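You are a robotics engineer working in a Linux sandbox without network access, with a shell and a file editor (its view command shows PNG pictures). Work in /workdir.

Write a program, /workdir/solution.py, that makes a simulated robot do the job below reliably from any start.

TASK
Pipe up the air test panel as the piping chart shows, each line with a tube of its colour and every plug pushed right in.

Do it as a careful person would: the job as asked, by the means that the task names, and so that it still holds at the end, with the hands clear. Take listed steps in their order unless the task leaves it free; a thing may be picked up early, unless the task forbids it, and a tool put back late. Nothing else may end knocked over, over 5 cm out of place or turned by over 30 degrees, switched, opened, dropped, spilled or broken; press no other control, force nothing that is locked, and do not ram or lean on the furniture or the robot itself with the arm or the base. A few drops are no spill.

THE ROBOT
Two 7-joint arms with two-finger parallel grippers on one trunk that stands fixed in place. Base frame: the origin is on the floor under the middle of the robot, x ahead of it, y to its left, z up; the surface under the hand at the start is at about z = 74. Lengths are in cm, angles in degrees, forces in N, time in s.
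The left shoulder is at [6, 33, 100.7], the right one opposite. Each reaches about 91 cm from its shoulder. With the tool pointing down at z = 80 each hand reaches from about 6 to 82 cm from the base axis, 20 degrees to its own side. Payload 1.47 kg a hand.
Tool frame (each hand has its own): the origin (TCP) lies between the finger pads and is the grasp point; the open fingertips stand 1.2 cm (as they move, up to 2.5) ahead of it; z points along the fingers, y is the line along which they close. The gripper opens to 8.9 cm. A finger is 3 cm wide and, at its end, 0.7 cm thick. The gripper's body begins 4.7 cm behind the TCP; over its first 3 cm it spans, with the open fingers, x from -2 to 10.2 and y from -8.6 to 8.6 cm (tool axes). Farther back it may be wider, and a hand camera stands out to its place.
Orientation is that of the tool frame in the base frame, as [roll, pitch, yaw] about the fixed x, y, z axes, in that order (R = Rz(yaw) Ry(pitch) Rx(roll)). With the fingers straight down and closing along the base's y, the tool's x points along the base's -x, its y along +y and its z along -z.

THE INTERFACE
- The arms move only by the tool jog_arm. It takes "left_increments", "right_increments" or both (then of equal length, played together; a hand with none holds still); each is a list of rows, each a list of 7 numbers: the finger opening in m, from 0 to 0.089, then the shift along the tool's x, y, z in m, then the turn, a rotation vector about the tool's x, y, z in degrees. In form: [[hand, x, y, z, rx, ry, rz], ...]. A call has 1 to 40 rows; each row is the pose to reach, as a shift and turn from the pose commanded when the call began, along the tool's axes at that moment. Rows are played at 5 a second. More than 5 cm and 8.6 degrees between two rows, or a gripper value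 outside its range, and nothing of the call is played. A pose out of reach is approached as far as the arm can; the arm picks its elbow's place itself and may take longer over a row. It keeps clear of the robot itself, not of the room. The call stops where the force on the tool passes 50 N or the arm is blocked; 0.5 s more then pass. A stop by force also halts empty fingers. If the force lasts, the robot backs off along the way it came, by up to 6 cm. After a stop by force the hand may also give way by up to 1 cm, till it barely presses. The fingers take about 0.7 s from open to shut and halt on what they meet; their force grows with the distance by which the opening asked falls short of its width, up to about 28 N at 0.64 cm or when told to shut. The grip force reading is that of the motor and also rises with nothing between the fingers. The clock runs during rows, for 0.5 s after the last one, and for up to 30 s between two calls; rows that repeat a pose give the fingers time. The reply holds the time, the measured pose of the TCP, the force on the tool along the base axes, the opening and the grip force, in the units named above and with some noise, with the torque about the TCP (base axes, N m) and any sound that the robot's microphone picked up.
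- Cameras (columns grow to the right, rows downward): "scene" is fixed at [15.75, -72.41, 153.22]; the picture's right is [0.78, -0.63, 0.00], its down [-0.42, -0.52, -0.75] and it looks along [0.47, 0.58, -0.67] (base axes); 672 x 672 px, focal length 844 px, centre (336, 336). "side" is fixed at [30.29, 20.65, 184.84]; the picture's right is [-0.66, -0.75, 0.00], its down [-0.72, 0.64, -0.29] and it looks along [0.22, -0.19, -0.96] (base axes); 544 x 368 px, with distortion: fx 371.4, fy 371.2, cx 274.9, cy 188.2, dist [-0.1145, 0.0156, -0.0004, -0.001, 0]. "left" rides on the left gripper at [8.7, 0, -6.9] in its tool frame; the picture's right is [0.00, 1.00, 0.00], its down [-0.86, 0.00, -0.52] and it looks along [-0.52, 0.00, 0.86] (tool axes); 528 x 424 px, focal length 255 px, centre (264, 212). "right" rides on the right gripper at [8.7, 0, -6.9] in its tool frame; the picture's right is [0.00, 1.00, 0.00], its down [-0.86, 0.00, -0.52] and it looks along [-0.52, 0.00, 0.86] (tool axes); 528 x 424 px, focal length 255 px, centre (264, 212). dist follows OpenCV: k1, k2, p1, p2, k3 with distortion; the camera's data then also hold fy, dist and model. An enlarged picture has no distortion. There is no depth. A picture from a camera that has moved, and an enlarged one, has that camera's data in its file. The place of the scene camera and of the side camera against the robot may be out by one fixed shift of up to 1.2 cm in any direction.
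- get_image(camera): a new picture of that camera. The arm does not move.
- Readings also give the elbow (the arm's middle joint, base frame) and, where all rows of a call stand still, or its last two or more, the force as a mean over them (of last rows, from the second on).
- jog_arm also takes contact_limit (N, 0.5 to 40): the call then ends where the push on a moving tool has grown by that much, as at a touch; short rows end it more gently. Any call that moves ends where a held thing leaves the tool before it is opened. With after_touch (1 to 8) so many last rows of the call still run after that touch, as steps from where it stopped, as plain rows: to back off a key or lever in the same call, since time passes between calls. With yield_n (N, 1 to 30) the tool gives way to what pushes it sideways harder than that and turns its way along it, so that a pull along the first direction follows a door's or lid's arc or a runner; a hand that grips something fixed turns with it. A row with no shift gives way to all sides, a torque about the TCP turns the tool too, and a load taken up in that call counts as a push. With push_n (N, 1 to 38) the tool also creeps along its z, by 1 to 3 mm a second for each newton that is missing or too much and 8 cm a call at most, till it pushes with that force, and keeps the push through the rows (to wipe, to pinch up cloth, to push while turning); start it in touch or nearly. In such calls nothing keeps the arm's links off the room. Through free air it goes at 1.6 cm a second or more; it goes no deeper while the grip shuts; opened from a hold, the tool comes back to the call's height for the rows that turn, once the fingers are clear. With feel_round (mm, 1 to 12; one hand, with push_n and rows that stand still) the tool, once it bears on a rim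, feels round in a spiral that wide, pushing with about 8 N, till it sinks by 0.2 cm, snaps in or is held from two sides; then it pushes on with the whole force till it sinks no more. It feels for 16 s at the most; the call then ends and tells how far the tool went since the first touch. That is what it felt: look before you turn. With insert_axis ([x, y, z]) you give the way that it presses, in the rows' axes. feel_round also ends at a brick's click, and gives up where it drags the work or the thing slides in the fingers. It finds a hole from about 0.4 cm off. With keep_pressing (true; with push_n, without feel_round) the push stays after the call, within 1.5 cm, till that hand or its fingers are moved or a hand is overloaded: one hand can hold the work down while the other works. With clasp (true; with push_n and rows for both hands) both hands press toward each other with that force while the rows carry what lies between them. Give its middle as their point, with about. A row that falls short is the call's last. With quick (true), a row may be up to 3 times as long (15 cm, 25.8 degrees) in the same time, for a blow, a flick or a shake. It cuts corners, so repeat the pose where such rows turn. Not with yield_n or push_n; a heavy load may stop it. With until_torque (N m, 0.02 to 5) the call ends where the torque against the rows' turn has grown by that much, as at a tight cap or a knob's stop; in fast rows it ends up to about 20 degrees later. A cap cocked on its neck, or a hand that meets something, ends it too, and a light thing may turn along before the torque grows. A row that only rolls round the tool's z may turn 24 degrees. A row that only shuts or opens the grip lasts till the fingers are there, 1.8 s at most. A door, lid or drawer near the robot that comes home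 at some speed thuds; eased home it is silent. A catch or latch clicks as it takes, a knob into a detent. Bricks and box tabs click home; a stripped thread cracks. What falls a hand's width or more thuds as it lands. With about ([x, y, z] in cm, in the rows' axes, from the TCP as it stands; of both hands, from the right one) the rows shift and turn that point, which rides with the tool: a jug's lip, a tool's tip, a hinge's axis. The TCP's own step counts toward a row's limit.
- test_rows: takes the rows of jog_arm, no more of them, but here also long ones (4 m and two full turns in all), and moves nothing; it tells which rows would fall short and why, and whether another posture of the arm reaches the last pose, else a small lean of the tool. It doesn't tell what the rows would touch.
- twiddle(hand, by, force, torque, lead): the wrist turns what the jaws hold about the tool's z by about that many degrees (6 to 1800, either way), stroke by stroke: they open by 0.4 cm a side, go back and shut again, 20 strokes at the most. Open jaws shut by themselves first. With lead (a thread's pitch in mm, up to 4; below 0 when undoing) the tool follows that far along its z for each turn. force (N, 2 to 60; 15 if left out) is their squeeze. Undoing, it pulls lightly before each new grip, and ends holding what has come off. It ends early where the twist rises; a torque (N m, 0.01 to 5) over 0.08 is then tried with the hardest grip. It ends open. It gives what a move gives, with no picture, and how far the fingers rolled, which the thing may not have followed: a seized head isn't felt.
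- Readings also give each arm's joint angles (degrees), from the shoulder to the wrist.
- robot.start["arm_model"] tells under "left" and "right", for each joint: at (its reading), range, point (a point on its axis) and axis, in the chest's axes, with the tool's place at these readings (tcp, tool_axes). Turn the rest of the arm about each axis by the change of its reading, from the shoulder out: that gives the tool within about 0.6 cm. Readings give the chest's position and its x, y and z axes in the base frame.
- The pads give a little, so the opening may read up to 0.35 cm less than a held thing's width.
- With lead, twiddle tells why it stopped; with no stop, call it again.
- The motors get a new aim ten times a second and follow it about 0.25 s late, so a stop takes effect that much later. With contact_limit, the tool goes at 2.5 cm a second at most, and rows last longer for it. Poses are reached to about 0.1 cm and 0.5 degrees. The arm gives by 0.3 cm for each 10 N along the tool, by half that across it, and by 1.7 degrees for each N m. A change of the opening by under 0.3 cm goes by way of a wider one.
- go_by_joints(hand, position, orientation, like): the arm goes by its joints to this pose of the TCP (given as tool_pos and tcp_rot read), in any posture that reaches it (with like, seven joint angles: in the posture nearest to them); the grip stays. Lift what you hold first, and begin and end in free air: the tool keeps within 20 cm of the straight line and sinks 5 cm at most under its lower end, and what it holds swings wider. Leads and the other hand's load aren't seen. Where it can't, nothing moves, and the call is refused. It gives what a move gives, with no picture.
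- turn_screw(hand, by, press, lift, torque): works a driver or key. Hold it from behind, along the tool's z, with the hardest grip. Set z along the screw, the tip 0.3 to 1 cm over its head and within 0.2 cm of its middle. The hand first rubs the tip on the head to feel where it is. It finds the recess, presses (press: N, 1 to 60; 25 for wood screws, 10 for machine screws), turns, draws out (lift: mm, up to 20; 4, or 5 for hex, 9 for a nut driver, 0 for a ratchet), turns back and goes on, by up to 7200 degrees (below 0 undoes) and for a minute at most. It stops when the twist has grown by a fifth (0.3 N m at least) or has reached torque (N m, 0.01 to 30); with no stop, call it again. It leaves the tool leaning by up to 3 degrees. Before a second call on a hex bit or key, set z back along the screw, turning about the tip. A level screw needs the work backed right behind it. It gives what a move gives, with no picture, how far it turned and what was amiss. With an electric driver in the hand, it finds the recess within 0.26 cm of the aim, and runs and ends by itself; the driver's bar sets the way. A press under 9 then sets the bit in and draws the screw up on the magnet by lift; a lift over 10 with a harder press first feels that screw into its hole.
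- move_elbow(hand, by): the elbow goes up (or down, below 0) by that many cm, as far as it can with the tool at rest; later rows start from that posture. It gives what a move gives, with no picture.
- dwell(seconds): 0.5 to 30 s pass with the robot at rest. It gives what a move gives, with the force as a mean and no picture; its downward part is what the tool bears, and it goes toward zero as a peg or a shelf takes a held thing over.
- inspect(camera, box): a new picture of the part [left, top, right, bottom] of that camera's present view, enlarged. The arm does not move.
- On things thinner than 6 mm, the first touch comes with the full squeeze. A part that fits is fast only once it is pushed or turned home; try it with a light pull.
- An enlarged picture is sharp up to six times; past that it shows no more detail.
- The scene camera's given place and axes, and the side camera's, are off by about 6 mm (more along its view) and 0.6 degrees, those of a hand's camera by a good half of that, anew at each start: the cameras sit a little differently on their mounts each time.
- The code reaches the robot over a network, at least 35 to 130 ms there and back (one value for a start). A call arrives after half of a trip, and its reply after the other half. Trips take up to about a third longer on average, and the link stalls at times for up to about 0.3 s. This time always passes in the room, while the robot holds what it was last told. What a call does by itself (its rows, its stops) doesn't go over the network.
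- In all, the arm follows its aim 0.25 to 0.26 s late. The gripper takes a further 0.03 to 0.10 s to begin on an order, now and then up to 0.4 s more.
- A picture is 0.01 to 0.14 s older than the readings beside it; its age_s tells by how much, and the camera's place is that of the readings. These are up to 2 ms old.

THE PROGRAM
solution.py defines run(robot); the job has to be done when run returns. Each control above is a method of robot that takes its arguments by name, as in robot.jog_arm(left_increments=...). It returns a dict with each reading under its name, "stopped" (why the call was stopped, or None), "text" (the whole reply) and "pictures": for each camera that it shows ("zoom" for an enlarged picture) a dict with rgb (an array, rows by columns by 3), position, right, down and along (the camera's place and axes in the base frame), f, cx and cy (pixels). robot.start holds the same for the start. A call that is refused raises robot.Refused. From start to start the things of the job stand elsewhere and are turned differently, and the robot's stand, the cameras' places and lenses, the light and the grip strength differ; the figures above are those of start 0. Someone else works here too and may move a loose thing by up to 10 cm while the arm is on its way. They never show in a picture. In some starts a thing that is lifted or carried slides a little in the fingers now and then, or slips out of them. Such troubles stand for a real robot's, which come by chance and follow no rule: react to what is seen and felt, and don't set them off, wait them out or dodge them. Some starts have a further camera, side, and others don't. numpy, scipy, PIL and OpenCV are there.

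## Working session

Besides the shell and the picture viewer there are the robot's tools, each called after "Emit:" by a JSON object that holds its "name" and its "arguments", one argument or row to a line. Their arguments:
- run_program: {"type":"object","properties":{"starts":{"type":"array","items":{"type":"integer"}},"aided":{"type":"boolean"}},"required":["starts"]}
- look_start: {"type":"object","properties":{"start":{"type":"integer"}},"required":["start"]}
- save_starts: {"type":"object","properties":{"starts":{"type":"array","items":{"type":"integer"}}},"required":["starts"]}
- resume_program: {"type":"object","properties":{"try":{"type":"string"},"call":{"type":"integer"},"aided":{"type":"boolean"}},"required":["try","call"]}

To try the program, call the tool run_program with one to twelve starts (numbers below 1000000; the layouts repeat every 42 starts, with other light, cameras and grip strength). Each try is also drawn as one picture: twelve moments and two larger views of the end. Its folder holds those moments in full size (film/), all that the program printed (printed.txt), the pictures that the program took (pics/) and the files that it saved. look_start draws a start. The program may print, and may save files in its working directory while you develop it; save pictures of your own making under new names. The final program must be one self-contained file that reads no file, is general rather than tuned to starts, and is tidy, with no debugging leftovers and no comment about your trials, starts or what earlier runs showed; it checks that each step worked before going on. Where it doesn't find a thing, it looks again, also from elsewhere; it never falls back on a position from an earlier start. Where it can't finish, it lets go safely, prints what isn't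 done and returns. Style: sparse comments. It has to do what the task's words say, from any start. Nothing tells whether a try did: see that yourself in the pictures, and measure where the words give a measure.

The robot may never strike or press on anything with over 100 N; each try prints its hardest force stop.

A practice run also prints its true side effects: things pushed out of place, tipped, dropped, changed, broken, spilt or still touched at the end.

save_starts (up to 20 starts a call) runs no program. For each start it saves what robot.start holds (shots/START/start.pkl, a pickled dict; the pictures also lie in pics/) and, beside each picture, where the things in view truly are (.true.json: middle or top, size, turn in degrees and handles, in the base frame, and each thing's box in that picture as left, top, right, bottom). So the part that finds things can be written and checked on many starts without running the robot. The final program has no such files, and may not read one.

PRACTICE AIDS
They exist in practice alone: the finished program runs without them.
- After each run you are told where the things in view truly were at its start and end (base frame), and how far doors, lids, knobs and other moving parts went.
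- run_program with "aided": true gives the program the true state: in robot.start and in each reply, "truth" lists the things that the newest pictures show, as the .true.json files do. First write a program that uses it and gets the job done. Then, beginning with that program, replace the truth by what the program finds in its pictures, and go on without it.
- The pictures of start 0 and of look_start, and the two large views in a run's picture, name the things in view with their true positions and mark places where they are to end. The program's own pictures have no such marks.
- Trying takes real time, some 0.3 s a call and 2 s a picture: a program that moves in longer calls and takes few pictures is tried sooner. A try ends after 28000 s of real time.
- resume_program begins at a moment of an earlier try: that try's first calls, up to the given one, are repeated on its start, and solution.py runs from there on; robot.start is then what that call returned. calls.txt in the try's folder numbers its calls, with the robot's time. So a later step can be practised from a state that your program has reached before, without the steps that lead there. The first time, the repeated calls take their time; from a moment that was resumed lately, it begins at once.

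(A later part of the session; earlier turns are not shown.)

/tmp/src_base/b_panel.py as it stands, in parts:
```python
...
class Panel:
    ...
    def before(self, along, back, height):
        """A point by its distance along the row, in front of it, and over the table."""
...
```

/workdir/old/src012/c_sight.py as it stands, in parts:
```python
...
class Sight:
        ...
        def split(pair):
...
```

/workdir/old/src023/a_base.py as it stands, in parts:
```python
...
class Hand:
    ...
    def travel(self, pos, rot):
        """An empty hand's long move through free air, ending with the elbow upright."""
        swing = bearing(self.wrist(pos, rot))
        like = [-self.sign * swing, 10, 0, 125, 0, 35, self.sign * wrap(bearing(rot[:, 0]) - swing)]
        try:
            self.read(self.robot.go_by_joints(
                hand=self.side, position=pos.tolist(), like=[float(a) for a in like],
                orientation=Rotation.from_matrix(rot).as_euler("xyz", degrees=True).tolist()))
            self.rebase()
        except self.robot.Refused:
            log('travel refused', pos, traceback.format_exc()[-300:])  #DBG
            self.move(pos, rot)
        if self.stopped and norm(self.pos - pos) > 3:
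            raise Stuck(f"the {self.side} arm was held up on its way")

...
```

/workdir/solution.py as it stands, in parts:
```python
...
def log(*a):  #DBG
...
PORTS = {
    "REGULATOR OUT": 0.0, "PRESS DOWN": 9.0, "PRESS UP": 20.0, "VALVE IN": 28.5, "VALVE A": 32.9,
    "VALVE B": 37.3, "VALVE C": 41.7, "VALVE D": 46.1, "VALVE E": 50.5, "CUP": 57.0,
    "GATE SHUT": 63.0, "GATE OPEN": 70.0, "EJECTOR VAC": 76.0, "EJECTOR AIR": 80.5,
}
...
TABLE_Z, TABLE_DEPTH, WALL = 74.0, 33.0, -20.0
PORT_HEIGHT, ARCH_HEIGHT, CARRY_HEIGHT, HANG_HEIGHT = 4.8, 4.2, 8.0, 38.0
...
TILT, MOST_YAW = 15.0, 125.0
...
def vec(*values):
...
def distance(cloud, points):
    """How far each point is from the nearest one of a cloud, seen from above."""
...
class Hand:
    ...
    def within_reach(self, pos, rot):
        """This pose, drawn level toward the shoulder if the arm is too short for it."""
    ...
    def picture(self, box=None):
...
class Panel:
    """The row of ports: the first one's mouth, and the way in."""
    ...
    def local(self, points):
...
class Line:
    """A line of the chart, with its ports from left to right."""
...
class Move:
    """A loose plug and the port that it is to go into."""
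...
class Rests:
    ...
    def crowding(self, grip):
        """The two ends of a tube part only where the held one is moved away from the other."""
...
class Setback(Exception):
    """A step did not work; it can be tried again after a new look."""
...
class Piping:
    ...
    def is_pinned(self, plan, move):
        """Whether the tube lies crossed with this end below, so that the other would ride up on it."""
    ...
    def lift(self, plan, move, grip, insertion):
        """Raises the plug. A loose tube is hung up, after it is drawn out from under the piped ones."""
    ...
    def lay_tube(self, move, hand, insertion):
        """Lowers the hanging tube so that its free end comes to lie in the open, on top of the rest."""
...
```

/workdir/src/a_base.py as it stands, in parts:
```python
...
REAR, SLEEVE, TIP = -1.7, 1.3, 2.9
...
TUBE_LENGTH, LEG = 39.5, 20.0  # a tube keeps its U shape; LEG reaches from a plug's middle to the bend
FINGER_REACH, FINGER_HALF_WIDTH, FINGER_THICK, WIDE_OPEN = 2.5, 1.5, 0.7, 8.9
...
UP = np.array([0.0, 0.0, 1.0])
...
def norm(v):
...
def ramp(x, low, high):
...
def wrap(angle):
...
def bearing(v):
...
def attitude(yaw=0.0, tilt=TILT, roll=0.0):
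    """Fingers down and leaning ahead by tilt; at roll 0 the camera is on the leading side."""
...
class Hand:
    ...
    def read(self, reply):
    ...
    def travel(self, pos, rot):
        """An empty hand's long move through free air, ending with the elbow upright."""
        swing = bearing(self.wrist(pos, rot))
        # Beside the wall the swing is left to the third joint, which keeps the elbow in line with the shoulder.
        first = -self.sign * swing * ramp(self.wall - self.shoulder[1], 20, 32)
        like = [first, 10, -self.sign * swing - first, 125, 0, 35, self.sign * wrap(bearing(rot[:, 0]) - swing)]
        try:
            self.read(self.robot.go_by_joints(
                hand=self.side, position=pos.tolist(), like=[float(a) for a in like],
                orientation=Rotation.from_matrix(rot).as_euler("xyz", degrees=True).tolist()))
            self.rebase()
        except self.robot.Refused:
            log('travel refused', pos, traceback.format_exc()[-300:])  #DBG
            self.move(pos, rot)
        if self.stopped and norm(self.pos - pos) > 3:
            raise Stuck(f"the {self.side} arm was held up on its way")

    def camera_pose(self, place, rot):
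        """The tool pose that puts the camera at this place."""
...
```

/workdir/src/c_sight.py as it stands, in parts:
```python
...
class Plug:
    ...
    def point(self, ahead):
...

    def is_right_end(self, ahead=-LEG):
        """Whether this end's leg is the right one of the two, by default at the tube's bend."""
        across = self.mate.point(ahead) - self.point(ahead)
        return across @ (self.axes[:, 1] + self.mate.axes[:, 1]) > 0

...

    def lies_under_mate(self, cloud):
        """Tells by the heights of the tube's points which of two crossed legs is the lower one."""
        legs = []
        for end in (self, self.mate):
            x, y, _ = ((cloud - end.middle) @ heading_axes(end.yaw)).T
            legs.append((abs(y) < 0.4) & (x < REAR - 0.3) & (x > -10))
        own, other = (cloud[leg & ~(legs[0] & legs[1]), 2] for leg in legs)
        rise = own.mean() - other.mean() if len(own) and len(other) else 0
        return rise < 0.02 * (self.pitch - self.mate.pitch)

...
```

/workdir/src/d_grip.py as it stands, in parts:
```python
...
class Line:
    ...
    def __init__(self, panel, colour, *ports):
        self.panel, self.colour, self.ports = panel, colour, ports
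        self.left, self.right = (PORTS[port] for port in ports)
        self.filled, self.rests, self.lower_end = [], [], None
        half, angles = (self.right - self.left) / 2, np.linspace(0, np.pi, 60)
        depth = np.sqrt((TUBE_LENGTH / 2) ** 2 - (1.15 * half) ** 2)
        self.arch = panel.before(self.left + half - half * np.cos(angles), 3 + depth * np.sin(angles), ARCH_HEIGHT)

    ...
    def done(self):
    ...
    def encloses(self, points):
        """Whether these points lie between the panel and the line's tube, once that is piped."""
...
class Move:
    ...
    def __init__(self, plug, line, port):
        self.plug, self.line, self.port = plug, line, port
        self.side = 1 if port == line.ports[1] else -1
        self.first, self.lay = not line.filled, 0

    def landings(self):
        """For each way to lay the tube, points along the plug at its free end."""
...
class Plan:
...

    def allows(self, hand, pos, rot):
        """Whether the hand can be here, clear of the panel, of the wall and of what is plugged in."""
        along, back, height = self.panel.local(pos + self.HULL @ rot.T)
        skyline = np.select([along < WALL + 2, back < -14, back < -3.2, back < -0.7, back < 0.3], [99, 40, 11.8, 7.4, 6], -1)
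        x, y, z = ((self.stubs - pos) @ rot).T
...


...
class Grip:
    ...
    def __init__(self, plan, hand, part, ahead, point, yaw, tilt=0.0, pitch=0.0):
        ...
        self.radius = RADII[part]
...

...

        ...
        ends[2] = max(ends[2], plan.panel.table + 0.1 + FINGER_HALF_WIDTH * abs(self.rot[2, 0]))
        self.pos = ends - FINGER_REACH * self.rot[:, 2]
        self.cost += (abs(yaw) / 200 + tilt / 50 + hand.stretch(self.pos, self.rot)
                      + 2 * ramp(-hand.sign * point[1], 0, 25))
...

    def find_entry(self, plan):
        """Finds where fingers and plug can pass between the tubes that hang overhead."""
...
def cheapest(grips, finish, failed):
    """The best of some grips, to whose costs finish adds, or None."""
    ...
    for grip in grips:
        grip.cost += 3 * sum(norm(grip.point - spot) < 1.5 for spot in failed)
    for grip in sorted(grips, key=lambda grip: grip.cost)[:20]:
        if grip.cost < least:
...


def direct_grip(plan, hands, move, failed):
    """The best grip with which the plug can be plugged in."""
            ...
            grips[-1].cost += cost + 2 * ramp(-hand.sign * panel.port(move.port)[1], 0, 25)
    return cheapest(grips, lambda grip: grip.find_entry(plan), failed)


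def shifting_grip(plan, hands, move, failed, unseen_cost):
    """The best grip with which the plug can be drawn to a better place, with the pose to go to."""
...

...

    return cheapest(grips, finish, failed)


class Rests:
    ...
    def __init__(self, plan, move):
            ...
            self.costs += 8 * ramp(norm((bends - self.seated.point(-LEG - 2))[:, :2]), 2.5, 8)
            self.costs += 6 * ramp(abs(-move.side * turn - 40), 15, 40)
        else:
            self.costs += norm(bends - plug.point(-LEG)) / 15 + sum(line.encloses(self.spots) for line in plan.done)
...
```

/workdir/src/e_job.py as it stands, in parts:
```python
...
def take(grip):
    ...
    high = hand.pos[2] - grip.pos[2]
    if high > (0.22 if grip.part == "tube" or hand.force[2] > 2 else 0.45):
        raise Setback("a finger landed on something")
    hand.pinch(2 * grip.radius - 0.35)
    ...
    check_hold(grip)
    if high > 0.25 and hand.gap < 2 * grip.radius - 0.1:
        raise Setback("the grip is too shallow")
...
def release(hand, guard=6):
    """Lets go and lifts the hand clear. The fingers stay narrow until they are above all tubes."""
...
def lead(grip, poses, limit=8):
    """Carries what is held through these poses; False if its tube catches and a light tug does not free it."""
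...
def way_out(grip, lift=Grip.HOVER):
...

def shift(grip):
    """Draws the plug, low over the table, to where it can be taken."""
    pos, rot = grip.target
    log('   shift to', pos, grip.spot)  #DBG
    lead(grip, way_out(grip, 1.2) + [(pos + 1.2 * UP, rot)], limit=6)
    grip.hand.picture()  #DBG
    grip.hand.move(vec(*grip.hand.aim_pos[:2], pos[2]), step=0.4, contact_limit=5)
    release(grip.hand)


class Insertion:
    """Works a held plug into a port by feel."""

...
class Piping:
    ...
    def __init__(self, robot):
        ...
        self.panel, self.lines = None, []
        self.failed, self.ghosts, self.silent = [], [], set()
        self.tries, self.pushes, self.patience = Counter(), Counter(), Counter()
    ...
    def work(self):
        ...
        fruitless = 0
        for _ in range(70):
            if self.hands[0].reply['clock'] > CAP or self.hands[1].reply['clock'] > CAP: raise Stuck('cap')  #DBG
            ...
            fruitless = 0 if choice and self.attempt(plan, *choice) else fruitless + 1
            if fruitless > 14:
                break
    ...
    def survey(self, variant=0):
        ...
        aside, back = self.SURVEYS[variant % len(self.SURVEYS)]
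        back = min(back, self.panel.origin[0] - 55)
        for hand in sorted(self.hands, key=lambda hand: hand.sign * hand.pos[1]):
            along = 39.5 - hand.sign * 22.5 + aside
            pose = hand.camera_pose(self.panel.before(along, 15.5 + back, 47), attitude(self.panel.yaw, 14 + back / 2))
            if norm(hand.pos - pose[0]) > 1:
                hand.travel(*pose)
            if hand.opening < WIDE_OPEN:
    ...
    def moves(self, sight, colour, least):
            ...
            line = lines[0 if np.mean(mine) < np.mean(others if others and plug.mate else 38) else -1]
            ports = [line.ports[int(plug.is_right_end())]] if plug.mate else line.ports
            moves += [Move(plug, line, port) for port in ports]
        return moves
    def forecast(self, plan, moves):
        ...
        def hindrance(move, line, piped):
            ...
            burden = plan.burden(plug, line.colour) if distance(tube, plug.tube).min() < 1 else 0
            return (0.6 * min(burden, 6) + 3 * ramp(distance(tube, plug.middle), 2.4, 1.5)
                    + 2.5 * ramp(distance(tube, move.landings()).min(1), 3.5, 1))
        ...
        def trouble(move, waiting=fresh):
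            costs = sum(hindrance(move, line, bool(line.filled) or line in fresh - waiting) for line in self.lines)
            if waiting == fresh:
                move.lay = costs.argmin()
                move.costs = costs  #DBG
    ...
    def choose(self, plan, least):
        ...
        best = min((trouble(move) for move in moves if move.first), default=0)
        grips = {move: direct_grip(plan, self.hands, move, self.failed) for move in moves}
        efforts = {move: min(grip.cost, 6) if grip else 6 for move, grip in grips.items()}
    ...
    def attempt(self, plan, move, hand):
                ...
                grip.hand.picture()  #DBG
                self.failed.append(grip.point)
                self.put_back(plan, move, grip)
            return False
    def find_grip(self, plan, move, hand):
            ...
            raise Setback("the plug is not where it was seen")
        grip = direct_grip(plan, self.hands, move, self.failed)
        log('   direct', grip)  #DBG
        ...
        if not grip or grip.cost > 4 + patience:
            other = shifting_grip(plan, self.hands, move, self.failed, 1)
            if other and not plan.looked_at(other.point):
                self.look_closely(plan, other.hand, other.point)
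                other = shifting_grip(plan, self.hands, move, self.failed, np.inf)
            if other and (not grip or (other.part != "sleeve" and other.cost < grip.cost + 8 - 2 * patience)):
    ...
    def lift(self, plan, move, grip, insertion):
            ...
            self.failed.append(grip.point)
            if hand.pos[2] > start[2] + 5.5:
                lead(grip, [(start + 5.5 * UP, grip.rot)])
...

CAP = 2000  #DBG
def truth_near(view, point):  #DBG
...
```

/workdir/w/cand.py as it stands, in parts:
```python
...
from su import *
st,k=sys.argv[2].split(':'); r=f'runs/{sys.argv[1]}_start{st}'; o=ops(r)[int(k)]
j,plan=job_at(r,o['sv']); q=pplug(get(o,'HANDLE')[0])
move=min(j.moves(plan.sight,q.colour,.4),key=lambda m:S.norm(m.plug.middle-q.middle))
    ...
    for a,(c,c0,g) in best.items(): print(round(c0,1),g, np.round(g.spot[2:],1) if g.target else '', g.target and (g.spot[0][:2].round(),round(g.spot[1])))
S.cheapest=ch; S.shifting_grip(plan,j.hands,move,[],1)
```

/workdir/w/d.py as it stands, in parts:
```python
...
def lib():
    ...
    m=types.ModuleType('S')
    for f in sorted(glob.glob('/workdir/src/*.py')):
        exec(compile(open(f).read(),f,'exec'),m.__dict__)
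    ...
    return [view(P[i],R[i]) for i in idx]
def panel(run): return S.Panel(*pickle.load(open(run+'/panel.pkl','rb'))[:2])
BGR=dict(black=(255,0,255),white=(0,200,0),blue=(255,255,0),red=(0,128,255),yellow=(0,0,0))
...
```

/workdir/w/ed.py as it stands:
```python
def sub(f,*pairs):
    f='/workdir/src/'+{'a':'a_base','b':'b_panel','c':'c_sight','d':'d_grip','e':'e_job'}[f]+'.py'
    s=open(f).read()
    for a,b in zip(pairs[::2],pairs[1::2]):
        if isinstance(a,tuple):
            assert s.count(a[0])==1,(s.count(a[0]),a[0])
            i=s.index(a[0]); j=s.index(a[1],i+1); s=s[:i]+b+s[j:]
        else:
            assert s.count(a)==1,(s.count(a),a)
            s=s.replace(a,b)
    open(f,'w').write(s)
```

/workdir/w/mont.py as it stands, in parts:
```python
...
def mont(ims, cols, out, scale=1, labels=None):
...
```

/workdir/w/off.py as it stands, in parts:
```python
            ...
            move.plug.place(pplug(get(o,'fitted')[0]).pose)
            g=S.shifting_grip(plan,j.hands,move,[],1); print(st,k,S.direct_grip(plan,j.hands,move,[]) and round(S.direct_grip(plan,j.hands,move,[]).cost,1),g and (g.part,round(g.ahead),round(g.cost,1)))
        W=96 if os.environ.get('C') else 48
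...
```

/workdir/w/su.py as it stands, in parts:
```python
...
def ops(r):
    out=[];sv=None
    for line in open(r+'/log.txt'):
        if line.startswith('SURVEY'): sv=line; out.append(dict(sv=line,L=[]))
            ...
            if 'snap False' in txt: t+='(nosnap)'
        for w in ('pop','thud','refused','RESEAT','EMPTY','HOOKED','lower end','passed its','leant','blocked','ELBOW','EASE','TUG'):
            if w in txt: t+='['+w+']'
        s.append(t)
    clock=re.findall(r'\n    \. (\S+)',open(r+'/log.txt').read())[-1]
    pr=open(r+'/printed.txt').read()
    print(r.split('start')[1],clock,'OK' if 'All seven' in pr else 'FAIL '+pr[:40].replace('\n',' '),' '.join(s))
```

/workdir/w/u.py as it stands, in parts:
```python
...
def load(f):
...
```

```bash
cd /workdir && ./py - <<'EOF'
from ed import sub
sub('a',
('        # Beside the wall the swing','        try:\n            self.read(self.robot.go_by_joints'),
'''        like = [-self.sign * swing, 10, 0, 125, 0, 35, self.sign * wrap(bearing(rot[:, 0]) - swing)]
''')
sub('c',
('    def is_right_end(self, ahead=-LEG):','    def lies_under_mate'),
'''    def right_of_mate(self, ahead):
        across = self.mate.point(ahead) - self.point(ahead)
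        return across @ (self.axes[:, 1] + self.mate.axes[:, 1]) > 0

    def is_right_end(self):
        """Whether this end's leg is the right one at the tube's bend; None if that cannot be told."""
        x, y, _ = (self.tube - self.tube[0]).T
        area = (y[:-1] @ x[1:] - x[:-1] @ y[1:]) / 2
        if abs(area) > (65 if self.mate else 40):
            return area > 0
        return self.right_of_mate(-LEG) if self.mate else None

    def crosses_mate(self):
        return bool(self.mate) and self.is_right_end() != self.right_of_mate(REAR)

''')
sub('d',
'''        self.filled, self.rests, self.lower_end = [], [], None
''','''        self.filled, self.rests, self.failed, self.lower_end = [], [], [], None
''',
'''        self.first, self.lay = not line.filled, 0
''','''        self.first, self.lay = not line.filled, 0
        self.kink = self.side * wrap(plug.yaw - bearing(plug.middle - plug.tube[len(plug.tube) // 2]))
''',
'''    def allows(self, hand, pos, rot):
''','''    def astray(self, line, points):
        """Whether a tube would have to pass round one that is piped beside its own ports to get here."""
        return sum(other.encloses(points) for other in self.done if other.right < line.left or other.left > line.right)

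    def allows(self, hand, pos, rot):
''',
'''        self.pos = ends - FINGER_REACH * self.rot[:, 2]
''','''        self.pos, self.depth = ends - FINGER_REACH * self.rot[:, 2], point[2] - ends[2]
''',
'''3 * sum(norm(grip.point - spot) < 1.5 for spot in failed)
    for grip in sorted(grips, key=lambda grip: grip.cost)[:20]:''','''3 * sum(norm((grip.point - spot)[:2]) < 1.5 for spot in failed) ** 2
    for grip in sorted(grips, key=lambda grip: grip.cost)[:40]:''',
'def direct_grip(plan, hands, move, failed):','def direct_grip(plan, hands, move):',
'''    return cheapest(grips, lambda grip: grip.find_entry(plan), failed)''',
'''            grips[-1].cost += 0 if move.first else 6 * plan.astray(move.line, plug.middle)
    return cheapest(grips, lambda grip: grip.find_entry(plan), move.line.failed)''',
'def shifting_grip(plan, hands, move, failed, unseen_cost):','def shifting_grip(plan, hands, move, unseen_cost):',
'''    return cheapest(grips, finish, failed)''','''    return cheapest(grips, finish, move.line.failed)''',
'''            self.costs += 6 * ramp(abs(-move.side * turn - 40), 15, 40)
''','''            self.costs += 6 * ramp(abs(-move.side * turn - 40), 15, 40) + 10 * plan.astray(move.line, self.spots)
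''')
sub('e',
'''    if high > (0.22 if grip.part == "tube" or hand.force[2] > 2 else 0.45):
''','''    leeway = grip.depth - 0.3 if grip.part == "tube" else 0.45 * (hand.force[2] < 2)
    if high > max(leeway, 0.22):
''',
'''    if high > 0.25 and hand.gap < 2 * grip.radius - 0.1:''','''    if grip.part != "tube" and high > 0.25 and hand.gap < 2 * grip.radius - 0.1:''',
'''    """Draws the plug, low over the table, to where it can be taken."""''','''    """Draws the plug, low over the table, to where it can be taken; False if it was stopped short."""''',
'''    lead(grip, way_out(grip, 1.2) + [(pos + 1.2 * UP, rot)], limit=6)''','''    arrived = lead(grip, way_out(grip, 1.2) + [(pos + 1.2 * UP, rot)], limit=6)''',
'''    release(grip.hand)


class Insertion''','''    release(grip.hand)
    return arrived


class Insertion''',
'''        self.failed, self.ghosts, self.silent = [], [], set()''','''        self.ghosts, self.silent = [], set()''',
'''range(70)''','''range(100)''','''fruitless > 14''','''fruitless > 20''',
('        back = min(back, self.panel.origin[0] - 55)','            if norm(hand.pos - pose[0]) > 1:'),
'''        for hand in sorted(self.hands, key=lambda hand: hand.sign * hand.pos[1]):
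            drawn = min(back, self.panel.origin[0] - (60 if hand.wall - hand.shoulder[1] < 19 else 55))
            place = self.panel.before(39.5 - hand.sign * 22.5 + aside, 15.5 + drawn, 47)
            pose = hand.camera_pose(place, attitude(self.panel.yaw, 14 + min(drawn, drawn / 2)))
''',
'''            ports = [line.ports[int(plug.is_right_end())]] if plug.mate else line.ports
''','''            right = plug.is_right_end()
            ports = line.ports if right is None else [line.ports[int(right)]]
''',
'''            return (0.6 * min(burden, 6) + 3''','''            burden = min(burden, 6) * (1 + any(piped.encloses(plug.middle) for piped in plan.done))
            return (0.6 * burden + 3''',
'''            if waiting == fresh:
''','''            costs += 8 * ramp(move.kink, 20, 32)  # a plug bent toward its mate drives that under the ports
            if waiting == fresh:
''',
'direct_grip(plan, self.hands, move, self.failed) for','direct_grip(plan, self.hands, move) for',
'''                shift(grip)
''','''                if not shift(grip):
                    move.line.failed.append(grip.point)
''',
'''                self.failed.append(grip.point)
                self.put_back''','''                move.line.failed.append(grip.point)
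                self.put_back''',
'grip = direct_grip(plan, self.hands, move, self.failed)','grip = direct_grip(plan, self.hands, move)',
'move, self.failed, 1)','move, 1)','move, self.failed, np.inf)','move, np.inf)',
'''            self.failed.append(grip.point)
            if hand.pos[2] > start''','''            if hand.pos[2] > start''',
'any(piped.encloses(plug.middle) for piped in plan.done)','any(done.encloses(plug.middle) for done in plan.done)',
'CAP = 2000','CAP = 2600')
EOF
./mk; sed -i 's/,move,\[\],1)/,move,1)/; s/,move,\[\])/,move)/g' w/off.py w/cand.py; grep -n failed src/e_job.py; ls -t exp | head -3; cat exp/$(ls -t exp | head -1) | head -50; head -5 runs/024_start1341/calls.txt
```

```text
395:                    move.line.failed.append(grip.point)
403:                move.line.failed.append(grip.point)
e4.py
e3.py
e2.py

def run(robot):
    LOG.extend([open('log.txt', 'w'), open('views.pkl', 'wb')])
    h = Hand(robot, 'left'); h.opening = 0.0
    for by in (5, 5):
        r = robot.move_elbow(hand='left', by=by); h.read(r); log(r['text'][:200])
    h.move(vec(41, 26.4, 88), attitude(-60), step=1.5)
    r = robot.move_elbow(hand='left', by=5); h.read(r)
    h.move(vec(41, 26.4, 110), attitude(0))
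    h.move(vec(44, 0, 110), attitude(0))
    for y in (6, 12, 18, 24):
        h.move(vec(44, y, 110), attitude(0))
        try:
            r = robot.move_elbow(hand='left', by=5); h.read(r)
        except robot.Refused as e:
            log('refused', e)
1 1.1 s jog_arm
2 2.5 s jog_arm
3 2.6 s inspect
4 2.6 s inspect
5 2.7 s inspect
```

```bash
cd /workdir && cat > w/res.py <<'EOF'
# res.py RUN st:op,secs ... -> writes a solution.py that resumes at those ops; prints the call numbers
from su import *
T={}
for a in sys.argv[2:]:
    st,k=a.split(':'); k,secs=map(int,k.split(',')); r=f'runs/{sys.argv[1]}_start{st}'; o=ops(r)[k]
    txt=open(r+'/log.txt').read(); clock=float(re.findall(r'\n    \. (\S+)',txt[:txt.index(o['sv'])])[-1])
    call=min((abs(float(l.split()[1])-clock),int(l.split()[0])) for l in open(r+'/calls.txt') if l.split()[3] in('jog_arm','go_by_joints'))[1]
    org,yaw,m=pickle.load(open(r+'/panel.pkl','rb'))
    T[clock]=(list(map(float,org)),float(yaw),[list(map(float,x)) for x in m],eval(o['sv'][o['sv'].index('] [')+2:]),secs); print(r[5:],call)
open('solution.py','w').write(''.join(open(f).read() for f in sorted(glob.glob('src/*.py')))+f'''
STATES={T}
_run=run
def run(robot):
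    global CAP, locate_panel
    org,yaw,m,filled,secs=STATES[min(STATES,key=lambda c:abs(c-robot.start['clock']))]
    CAP=robot.start['clock']+secs
    def locate_panel(hands):
        for h,x in zip(hands,m): h.mount=np.array(x)
        return Panel(org,yaw)
    init=Line.__init__
    def init2(s,*a):
        init(s,*a); s.filled=[p for p in s.ports if p in filled]
    Line.__init__=init2
    _run(robot)
''')
EOF
./py w/res.py 024 1341:13,450 1750:6,130 1617:9,130 1429:6,200
```

```text
024_start1341 515
024_start1750 263
024_start1617 355
024_start1429 228
```

Emit:
{"name": "resume_program", "arguments": {
  "try": "024_start1341",
  "call": 515
}}

```text
start 1341: the program ran to its end; ended at 1340 s after 347 calls; force stops 0; side effects: none; picture: runs/025_start1341/film.png
truly, at the start (base frame, cm): black air tube middle [52.1, 2.9, 74.4]; black plug middle [64.1, 1.5, 74.7], turned -108.0 degrees; black plug middle [62.6, -3.0, 74.7], turned -108.0 degrees; white air tube middle [49.9, 19.5, 74.5]; white plug middle [60.6, 25.0, 74.7], turned -74.0 degrees; white plug middle [61.7, 21.0, 74.7], turned -72.0 degrees; blue air tube middle [52.2, -15.1, 74.5]; blue plug middle [63.4, -19.0, 74.7], turned -120.0 degrees; blue plug middle [61.6, -22.4, 74.7], turned -117.0 degrees; white air tube middle [55.1, -35.5, 74.4]; white plug middle [64.6, -28.3, 74.7], turned -67.0 degrees; white plug middle [66.8, -32.6, 74.7], turned -64.0 degrees; blue air tube middle [50.6, 13.5, 74.6]; blue plug middle [61.8, 9.8, 74.7], turned -119.0 degrees; blue plug middle [60.8, 7.3, 74.7], turned -111.0 degrees; red air tube middle [43.6, -37.1, 74.6]
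truly, at the end (base frame, cm): black air tube middle [61.5, 15.4, 77.2]; black plug middle [70.4, 29.4, 78.8], turned -89.0 degrees; black plug middle [70.4, 1.0, 78.8], turned -92.0 degrees; white air tube middle [59.1, 3.1, 77.1]; white plug middle [70.4, 9.5, 78.8], turned -90.0 degrees; white plug middle [70.4, -3.4, 78.8], turned -90.0 degrees; blue air tube middle [59.4, -25.1, 76.6]; blue plug middle [70.3, -16.7, 78.8], turned -89.0 degrees; blue plug middle [70.3, -33.5, 78.7], turned -90.0 degrees; white air tube middle [61.8, -26.9, 76.5]; white plug middle [70.4, -12.3, 78.8], turned -89.0 degrees; white plug middle [70.4, -40.5, 78.8], turned -92.0 degrees; blue air tube middle [61.4, 6.4, 77.4]; blue plug middle [70.4, 20.4, 78.8], turned -89.0 degrees; blue plug middle [70.4, -7.8, 78.8], turned -91.0 degrees; red air tube middle [61.8, -36.2, 77.6]
Stopped: cap
Not done: yellow tube into CUP, yellow tube into EJECTOR VAC
```

Emit:
{"name": "resume_program", "arguments": {
  "try": "024_start1750",
  "call": 263
}}

```text
start 1750: the program ran to its end; ended at 614 s after 110 calls; force stops 0; side effects: none; picture: runs/026_start1750/film.png
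truly, at the start (base frame, cm): black air tube middle [32.6, -1.7, 74.4]; black plug middle [43.3, 3.8, 74.7], turned -74.0 degrees; black plug middle [44.6, -0.8, 74.7], turned -74.0 degrees; white air tube middle [39.3, 22.2, 74.4]; white plug middle [51.2, 20.8, 74.7], turned -108.0 degrees; white plug middle [49.7, 16.3, 74.7], turned -108.0 degrees; blue air tube middle [38.2, -23.1, 74.4]; blue plug middle [49.6, -19.4, 74.7], turned -84.0 degrees; blue plug middle [50.2, -24.2, 74.7], turned -84.0 degrees; white air tube middle [33.9, -29.5, 74.6]; white plug middle [45.3, -27.8, 74.9], turned 104.0 degrees; white plug middle [45.1, -32.7, 74.7], turned 69.0 degrees; blue air tube middle [34.3, 11.7, 74.4]; blue plug middle [46.3, 12.3, 74.7], turned -98.0 degrees; blue plug middle [45.6, 7.6, 74.7], turned -98.0 degrees; red air tube middle [38.8, -36.7, 74.4]
truly, at the end (base frame, cm): black air tube middle [32.6, -1.7, 74.4]; black plug middle [43.3, 3.8, 74.7], turned -74.0 degrees; black plug middle [44.6, -0.8, 74.7], turned -74.0 degrees; white air tube middle [39.3, 22.2, 74.4]; white plug middle [51.2, 20.8, 74.7], turned -108.0 degrees; white plug middle [49.7, 16.3, 74.7], turned -108.0 degrees; blue air tube middle [45.2, -27.7, 77.7]; blue plug middle [55.4, -16.6, 78.8], turned -89.0 degrees; blue plug middle [55.4, -33.5, 78.8], turned -89.0 degrees; white air tube middle [46.6, -27.3, 77.3]; white plug middle [55.4, -40.5, 78.8], turned 89.0 degrees; white plug middle [55.4, -12.3, 78.8], turned 92.0 degrees; blue air tube middle [34.3, 11.7, 74.4]; blue plug middle [46.3, 12.3, 74.7], turned -98.0 degrees; blue plug middle [45.6, 7.6, 74.7], turned -98.0 degrees; red air tube middle [46.8, -36.2, 78.0]
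Stopped: cap
Not done: black tube into REGULATOR OUT, black tube into VALVE IN, white tube into PRESS UP, white tube into VALVE A, blue tube into PRESS DOWN, blue tube into VALVE B
```

```bash
cd /workdir; ls -d runs/02[5-9]*; ./py w/su.py 'runs/02[56]*' | sed 's/on_something/land/g'; W=41 ./py w/tv.py 025 1341:; cp /tmp/a.png /tmp/b.png; W=41 ./py w/tv.py 026 1750:
```

```text
runs/025_start1341
runs/026_start1750
1341 1340.4 FAIL Stopped: cap Not done: yellow tube into  0:CUP~tu!land[lower end] 1:CUP~tu!land 2:CUP~tu^[EASE][TUG] 3:CUP^!land[lower end][EASE] 4:CUP^!land[EASE] 5:CUP^!land[EASE] 6:VAC!be_gripped 7:CUP~tu[lower end][EASE][TUG] 8:CUP~tu!the_tube[lower end] 9:CUP~tu!land[EASE] 10:CUP~tu!the_tube[EASE] 11:CUP~tu!land 12:CUP~tu!the_tube[EASE] 13:-
1750 614.3 FAIL Stopped: cap Not done: black tube into R 0:CUP0 1:VAC~tu[HOOKED][EASE] 2:VAC^ 3:-
```

```bash
cd /workdir && Q=1 O=1 ./py w/op.py 026 1750:0 | grep -e option -e links | cut -c1-250 | tail -7; Q=1 ./py w/op.py 025 1341:0,1,2,3,4,7,8,9,10,11,12 | grep -e grip -e down -e pinched -e 'shift to' -e TUG -e == | cut -c1-150; H=0 Z=.5 ./py w/cl.py 025 1341:0,1,2,3,4,5,7,8,9,10,11,12
```

```text
 links <yellow [49.04 -5.73 74.65] y-30.4 p0.0 L1.00> [2.3]
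 links <yellow [51.46 -1.62 74.65] y-29.6 p0.0 L0.94> [2.4]
 option 0.5 <yellow [51.46 -1.62 74.65] y-29.6 p0.0 L0.94> CUP (22.9, array([11.43, 16.03, 17.22])) <sleeve DIRECT right [51.33 -1.54 74.65] y-30 t22.0 open2.9 a-0.2 rooms[1.95 1.95] entry[0. 0.] c1.3
 option 2.6 <black [42.65 3.71 74.65] y15.0 p0.0 L0.90> REGULATOR OUT (25.2, array([2.96, 2.53, 2.59])) <sleeve DIRECT left [42.36 3.63 74.65] y15 t15.0 open2.9 a-0.3 rooms[1.95 1.95] entry[0. 0.] c1.
 option 4.0 <yellow [49.04 -5.73 74.65] y-30.4 p0.0 L1.00> EJECTOR VAC (26.6, array([20.87, 24.03, 15.12])) <sleeve DIRECT right [48.78 -5.58 74.65] y-30 t15.0 open2.9 a-0.3 rooms[1.95 1.95] entry[0. 
 option 4.8 <blue [45.6 12.47 74.65] y-8.0 p0.0 L1.00> PRESS DOWN (27.4, array([2.05, 2.16, 0.09])) <sleeve DIRECT left [45.31 12.51 74.65] y-8 t15.0 open2.9 a-0.3 rooms[1.95 1.95] entry[0. 0.] c0.9>
 option 5.4 <blue [44.91 7.71 74.65] y-8.0 p0.0 L1.00> VALVE B (27.4, array([0.77, 0.03, 0.09])) <sleeve DIRECT left [44.62 7.75 74.65] y-8 t15.0 open2.9 a-0.3 rooms[1.95 1.95] entry[0. 0.] c1.5>
== 1341 0
 grip <tube shift right [ 57.62 -31.6 75.99] y-21 t0.0 open1.0 a-21.7 rooms[0.31 0.38] entry[0. 0.] c37.2>
 down [0.21 0.13 0.83] [-0.3 0.4 4.2]
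== 1341 1
 grip <tube shift right [ 56.42 -30.26 75.19] y-70 t0.0 open1.6 a-21.7 rooms[0.3 1.95] entry[0. 0.] c27.8>
 down [ 0.13 -0.03 0.96] [ 0.7 -0.4 3.1]
== 1341 2
 grip <tube shift right [ 63.16 -22.68 74.94] y73 t0.0 open1.9 a-9.1 rooms[1.39 1.95] entry[-0.66 1.25] c28.7>
 down [-0.01 0.06 0.04] [-2.41 0.91 2.06]
 pinched 0.53
 shift to [ 57.69 -21.26 75.94] (array([ 57.59, -12.48, 74.64]), 74.94511581007247, 1.0718944622520872, 21.72373946829599)
 TUG [3.9 0. 0.4]
== 1341 3
 grip <sleeve DIRECT right [ 62.01 -12.89 74.64] y72 t15.0 open2.9 a-0.3 rooms[1.88 1.95] entry[-0.32 0.63] c1.9>
 down [0.03 0.05 1.32] [-1.9 0.4 0.9]
== 1341 4
 grip <sleeve DIRECT right [ 63.13 -13.46 74.64] y66 t15.0 open2.9 a-0.3 rooms[1.95 1.95] entry[-1.37 0.61] c5.3>
 down [-0.06 0.04 1.21] [-4.8 -1.7 2.5]
== 1341 7
 grip <tube shift right [ 62.21 -29.56 75.54] y62 t0.0 open1.6 a-16.1 rooms[0.64 1.95] entry[0. 0.] c34.5>
 down [0.19 0.06 0.17] [2.01 1.64 3.55]
 pinched 0.56
 shift to [ 44.18 -48.46 75.84] (array([ 51.57, -34.98, 74.64]), 44.94511581007246, 2.237494397925219, 23.55308742485166)
 TUG [-0.3 -1.4 0.7]
 TUG [-0.7 0.7 0.7]
 TUG [1.7 1. 0.5]
== 1341 8
 grip <tube shift right [ 56.48 -33.86 75.59] y-43 t0.0 open1.6 a-21.7 rooms[0.31 1.95] entry[0. 0.] c28.1>
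 down [0.15 0.13 0.6 ] [ 0.2 -0.3 4.4]
 pinched 0.24
== 1341 9
 grip <tube shift right [ 56.28 -33.36 75.34] y-57 t0.0 open1.6 a-21.7 rooms[0.42 1.95] entry[0. 0.] c29.9>
 down [0.26 0.15 0.87] [-1.8 -0.1 4.6]
== 1341 10
 grip <tube shift right [ 58.38 -34.12 76.01] y7 t0.0 open1.0 a-20.3 rooms[0.28 0.34] entry[0. 0.] c41.8>
 down [0.16 0.1 0.25] [1.76 0.66 4.04]
 pinched 0.2
== 1341 11
 grip <tube shift right [ 56.39 -33.46 75.29] y-44 t0.0 open1.6 a-21.7 rooms[0.33 1.95] entry[0. 0.] c38.9>
 down [0.16 0.11 0.93] [1.1 0.1 4.5]
== 1341 12
 grip <tube shift right [ 58.3 -33.77 76.01] y8 t0.0 open1.0 a-20.3 rooms[0.3 0.36] entry[0. 0.] c45.6>
 down [0.03 0.13 0.3 ] [1.88 0.48 5.45]
 pinched 0.2
```

View /tmp/a.png

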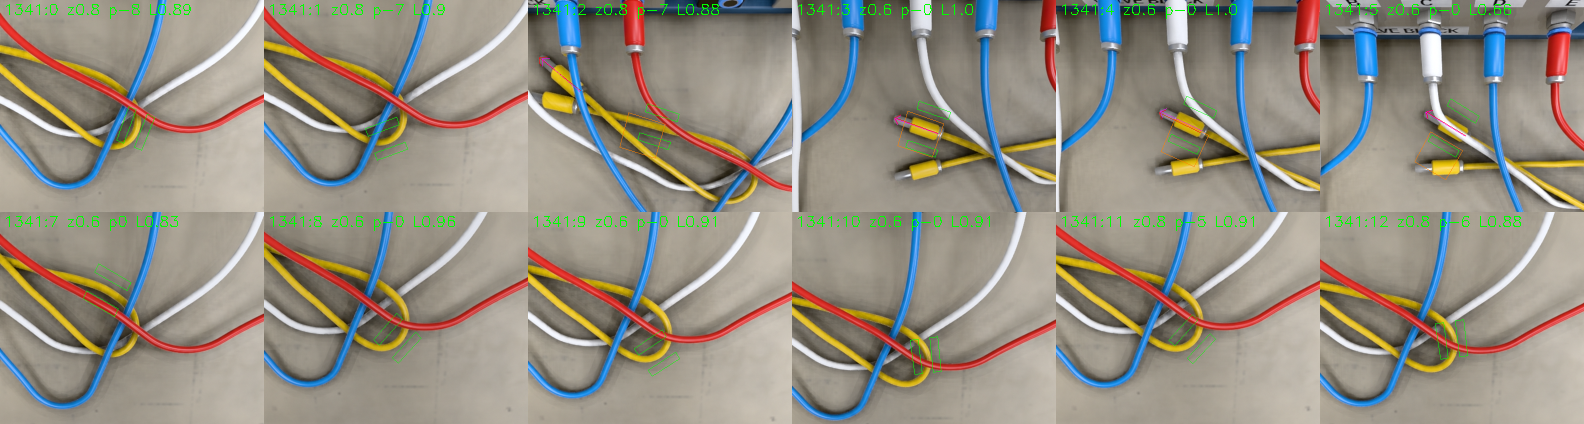

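```bash
cd /workdir && ./py - <<'EOF'
from ed import sub
sub('d',
'''        self.entry, self.target, self.rest = np.zeros(3), None, None
''','''        self.entry, self.target, self.rest, self.hoisted = np.zeros(3), None, None, False
''',
('        totals = (self.costs + norm(goals - start)','        if self.seated:\n            slack'),
'''        backs = plan.panel.local(goals)[1]
        dragging = (norm(goals - start) / 8 + self.crowding(grip) + 0.5 * sideways * ramp(-grip.ahead, 5, 16)
                    + 12 * ramp(distance(plan.fixed, ways).min(0), 3, 1)
                    + 6 * ramp(backs, TABLE_DEPTH - 2, TABLE_DEPTH + 4))
        hoisting = 9 + 12 * ramp(distance(plan.fixed, goals), 5, 1) + 100 * ((backs > 21) | bool(self.seated))
        totals = (self.costs + np.minimum(dragging, hoisting) + abs(turns) / 60
                  + 100 * (abs(grip.yaw + turns) > MOST_YAW))
''',
'''                grip.target, grip.rest = (pos, rot), self.spots[k]
''','''                grip.target, grip.rest, grip.hoisted = (pos, rot), self.spots[k], hoisting[k] < dragging[k]
''')
sub('e',
('def shift(grip):','class Insertion'),
'''def hoist(grip):
    """Lifts a loose tube out from among the others, and lowers it over its new place."""
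    pos, rot = grip.target
    start, top = grip.pos + grip.entry, TABLE_Z + HANG_HEIGHT + FINGER_REACH
    if not lead(grip, way_out(grip) + [grip.hand.within_reach(vec(*start[:2], top), grip.rot)]):
        lead(grip, way_out(grip)[1:])
        return False
    return lead(grip, [grip.hand.within_reach(vec(*pos[:2], top), rot), (pos + 1.2 * UP, rot)])


def shift(grip):
    """Brings the plug to where it can be taken; False if it was stopped short."""
    pos, rot = grip.target
    log('   shift to', pos, grip.spot, 'HOIST' * int(grip.hoisted))  #DBG
    arrived = hoist(grip) if grip.hoisted else lead(grip, way_out(grip, 1.2) + [(pos + 1.2 * UP, rot)], limit=6)
    grip.hand.picture()  #DBG
    grip.hand.move(vec(*grip.hand.aim_pos[:2], pos[2]), step=0.4, contact_limit=5)
    release(grip.hand)
    return arrived


''',
'''        moves = [move for move in moves if not self.is_pinned(plan, move)]
''','''        for move in moves:
            move.pinned = self.is_pinned(plan, move)
''',
'''            costs += 8 * ramp(move.kink, 20, 32)  # a plug bent toward its mate drives that under the ports
''','''            costs += 8 * ramp(move.kink, 20, 32)  # a plug bent toward its mate drives that under the ports
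            costs += 12 * move.pinned
''')
sub('d','self.first, self.lay = not line.filled, 0','self.first, self.pinned, self.lay = not line.filled, False, 0')
EOF
sed -i "s/'EASE','TUG')/'EASE','TUG','HOIST')/" w/su.py
./py w/res.py 024 1750:6,10 && cat >> solution.py <<'EOF'

VARIANTS=[((9,7,10),(8,11,60)),((9,7,45),(8,11,95)),((15,10,45),(14,14,95)),((15,13,45),(12,18,110)),((12,14,70),(10,18,120)),((18,14,45),(18,18,90)),((4,14,70),(2,16,120))]
def plug_in(self, plan, move, grip):
    hand, along = grip.hand, PORTS[move.port]
    ins = Insertion(self.panel, grip, move.plug, move.port)
    self.lift(plan, move, grip, ins)
    for v in VARIANTS:
        Move.LAYS=(v+((15,14,68),),)*3
        self.lay_tube(move, hand, ins)
        hand.robot.inspect(camera='scene',box=[150,200,672,672])
        lead(grip, [ins.pose(along, 2, CARRY_HEIGHT), ins.pose(along, 0.3, PORT_HEIGHT)])
        hand.robot.inspect(camera='scene',box=[150,200,672,672]); hand.robot.get_image(camera='right')
        lead(grip, [ins.pose(along, 4, CARRY_HEIGHT), ins.pose(along+8, 14, HANG_HEIGHT)])
    raise Setback('x')
Piping.plug_in=plug_in
EOF
```

```text
024_start1750 263
```

Emit:
{"name": "resume_program", "arguments": {
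  "try": "024_start1750",
  "call": 263
}}

```text
start 1750: the program ran to its end; ended at 750 s after 94 calls; force stops 0; side effects: none; picture: runs/027_start1750/film.png
truly, at the start (base frame, cm): black air tube middle [32.6, -1.7, 74.4]; black plug middle [43.3, 3.8, 74.7], turned -74.0 degrees; black plug middle [44.6, -0.8, 74.7], turned -74.0 degrees; white air tube middle [39.3, 22.2, 74.4]; white plug middle [51.2, 20.8, 74.7], turned -108.0 degrees; white plug middle [49.7, 16.3, 74.7], turned -108.0 degrees; blue air tube middle [38.2, -23.1, 74.4]; blue plug middle [49.6, -19.4, 74.7], turned -84.0 degrees; blue plug middle [50.2, -24.2, 74.7], turned -84.0 degrees; white air tube middle [33.9, -29.5, 74.6]; white plug middle [45.3, -27.8, 74.9], turned 104.0 degrees; white plug middle [45.1, -32.7, 74.7], turned 69.0 degrees; blue air tube middle [34.3, 11.7, 74.4]; blue plug middle [46.3, 12.3, 74.7], turned -98.0 degrees; blue plug middle [45.6, 7.6, 74.7], turned -98.0 degrees; red air tube middle [38.8, -36.7, 74.4]
truly, at the end (base frame, cm): black air tube middle [32.6, -1.7, 74.4]; black plug middle [43.3, 3.8, 74.7], turned -74.0 degrees; black plug middle [44.5, -0.8, 74.7], turned -74.0 degrees; white air tube middle [39.3, 22.2, 74.4]; white plug middle [51.2, 20.8, 74.7], turned -108.0 degrees; white plug middle [49.7, 16.3, 74.7], turned -108.0 degrees; blue air tube middle [44.4, -25.0, 77.1]; blue plug middle [55.4, -16.6, 78.8], turned -89.0 degrees; blue plug middle [55.4, -33.5, 78.8], turned -90.0 degrees; white air tube middle [46.5, -26.4, 77.3]; white plug middle [55.4, -40.5, 78.8], turned 88.0 degrees; white plug middle [55.4, -12.3, 78.8], turned 92.0 degrees; blue air tube middle [34.3, 11.7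, 74.4]; blue plug middle [46.3, 12.3, 74.7], turned -98.0 degrees; blue plug middle [45.6, 7.6, 74.7], turned -98.0 degrees; red air tube middle [46.8, -36.0, 78.0]
Stopped: cap
Not done: black tube into REGULATOR OUT, black tube into VALVE IN, white tube into PRESS UP, white tube into VALVE A, blue tube into PRESS DOWN, blue tube into VALVE B, yellow tube into CUP, yellow tube into EJECTOR VAC
```

```bash
cd /workdir; ls runs/027*/pics/*.png | wc -l; ./py - <<'EOF'
from su import *
F=sorted(glob.glob('runs/027*/pics/*.png')); print([f.split('/')[-1] for f in F[:12]])
F=F[-24:-3]
ims=[cv2.resize(cv2.imread(f),(260,220)) for k in range(3) for f in F[k::3]]
mont(ims,7,'/tmp/a.png',1,['']*len(ims))
EOF
```

```text
29
['308_zoom.png', '309_zoom.png', '312_zoom.png', '314_zoom.png', '316_zoom.png', '328_zoom.png', '331_zoom.png', '332_right.png', '338_zoom.png', '341_zoom.png', '342_right.png', '348_zoom.png']
```

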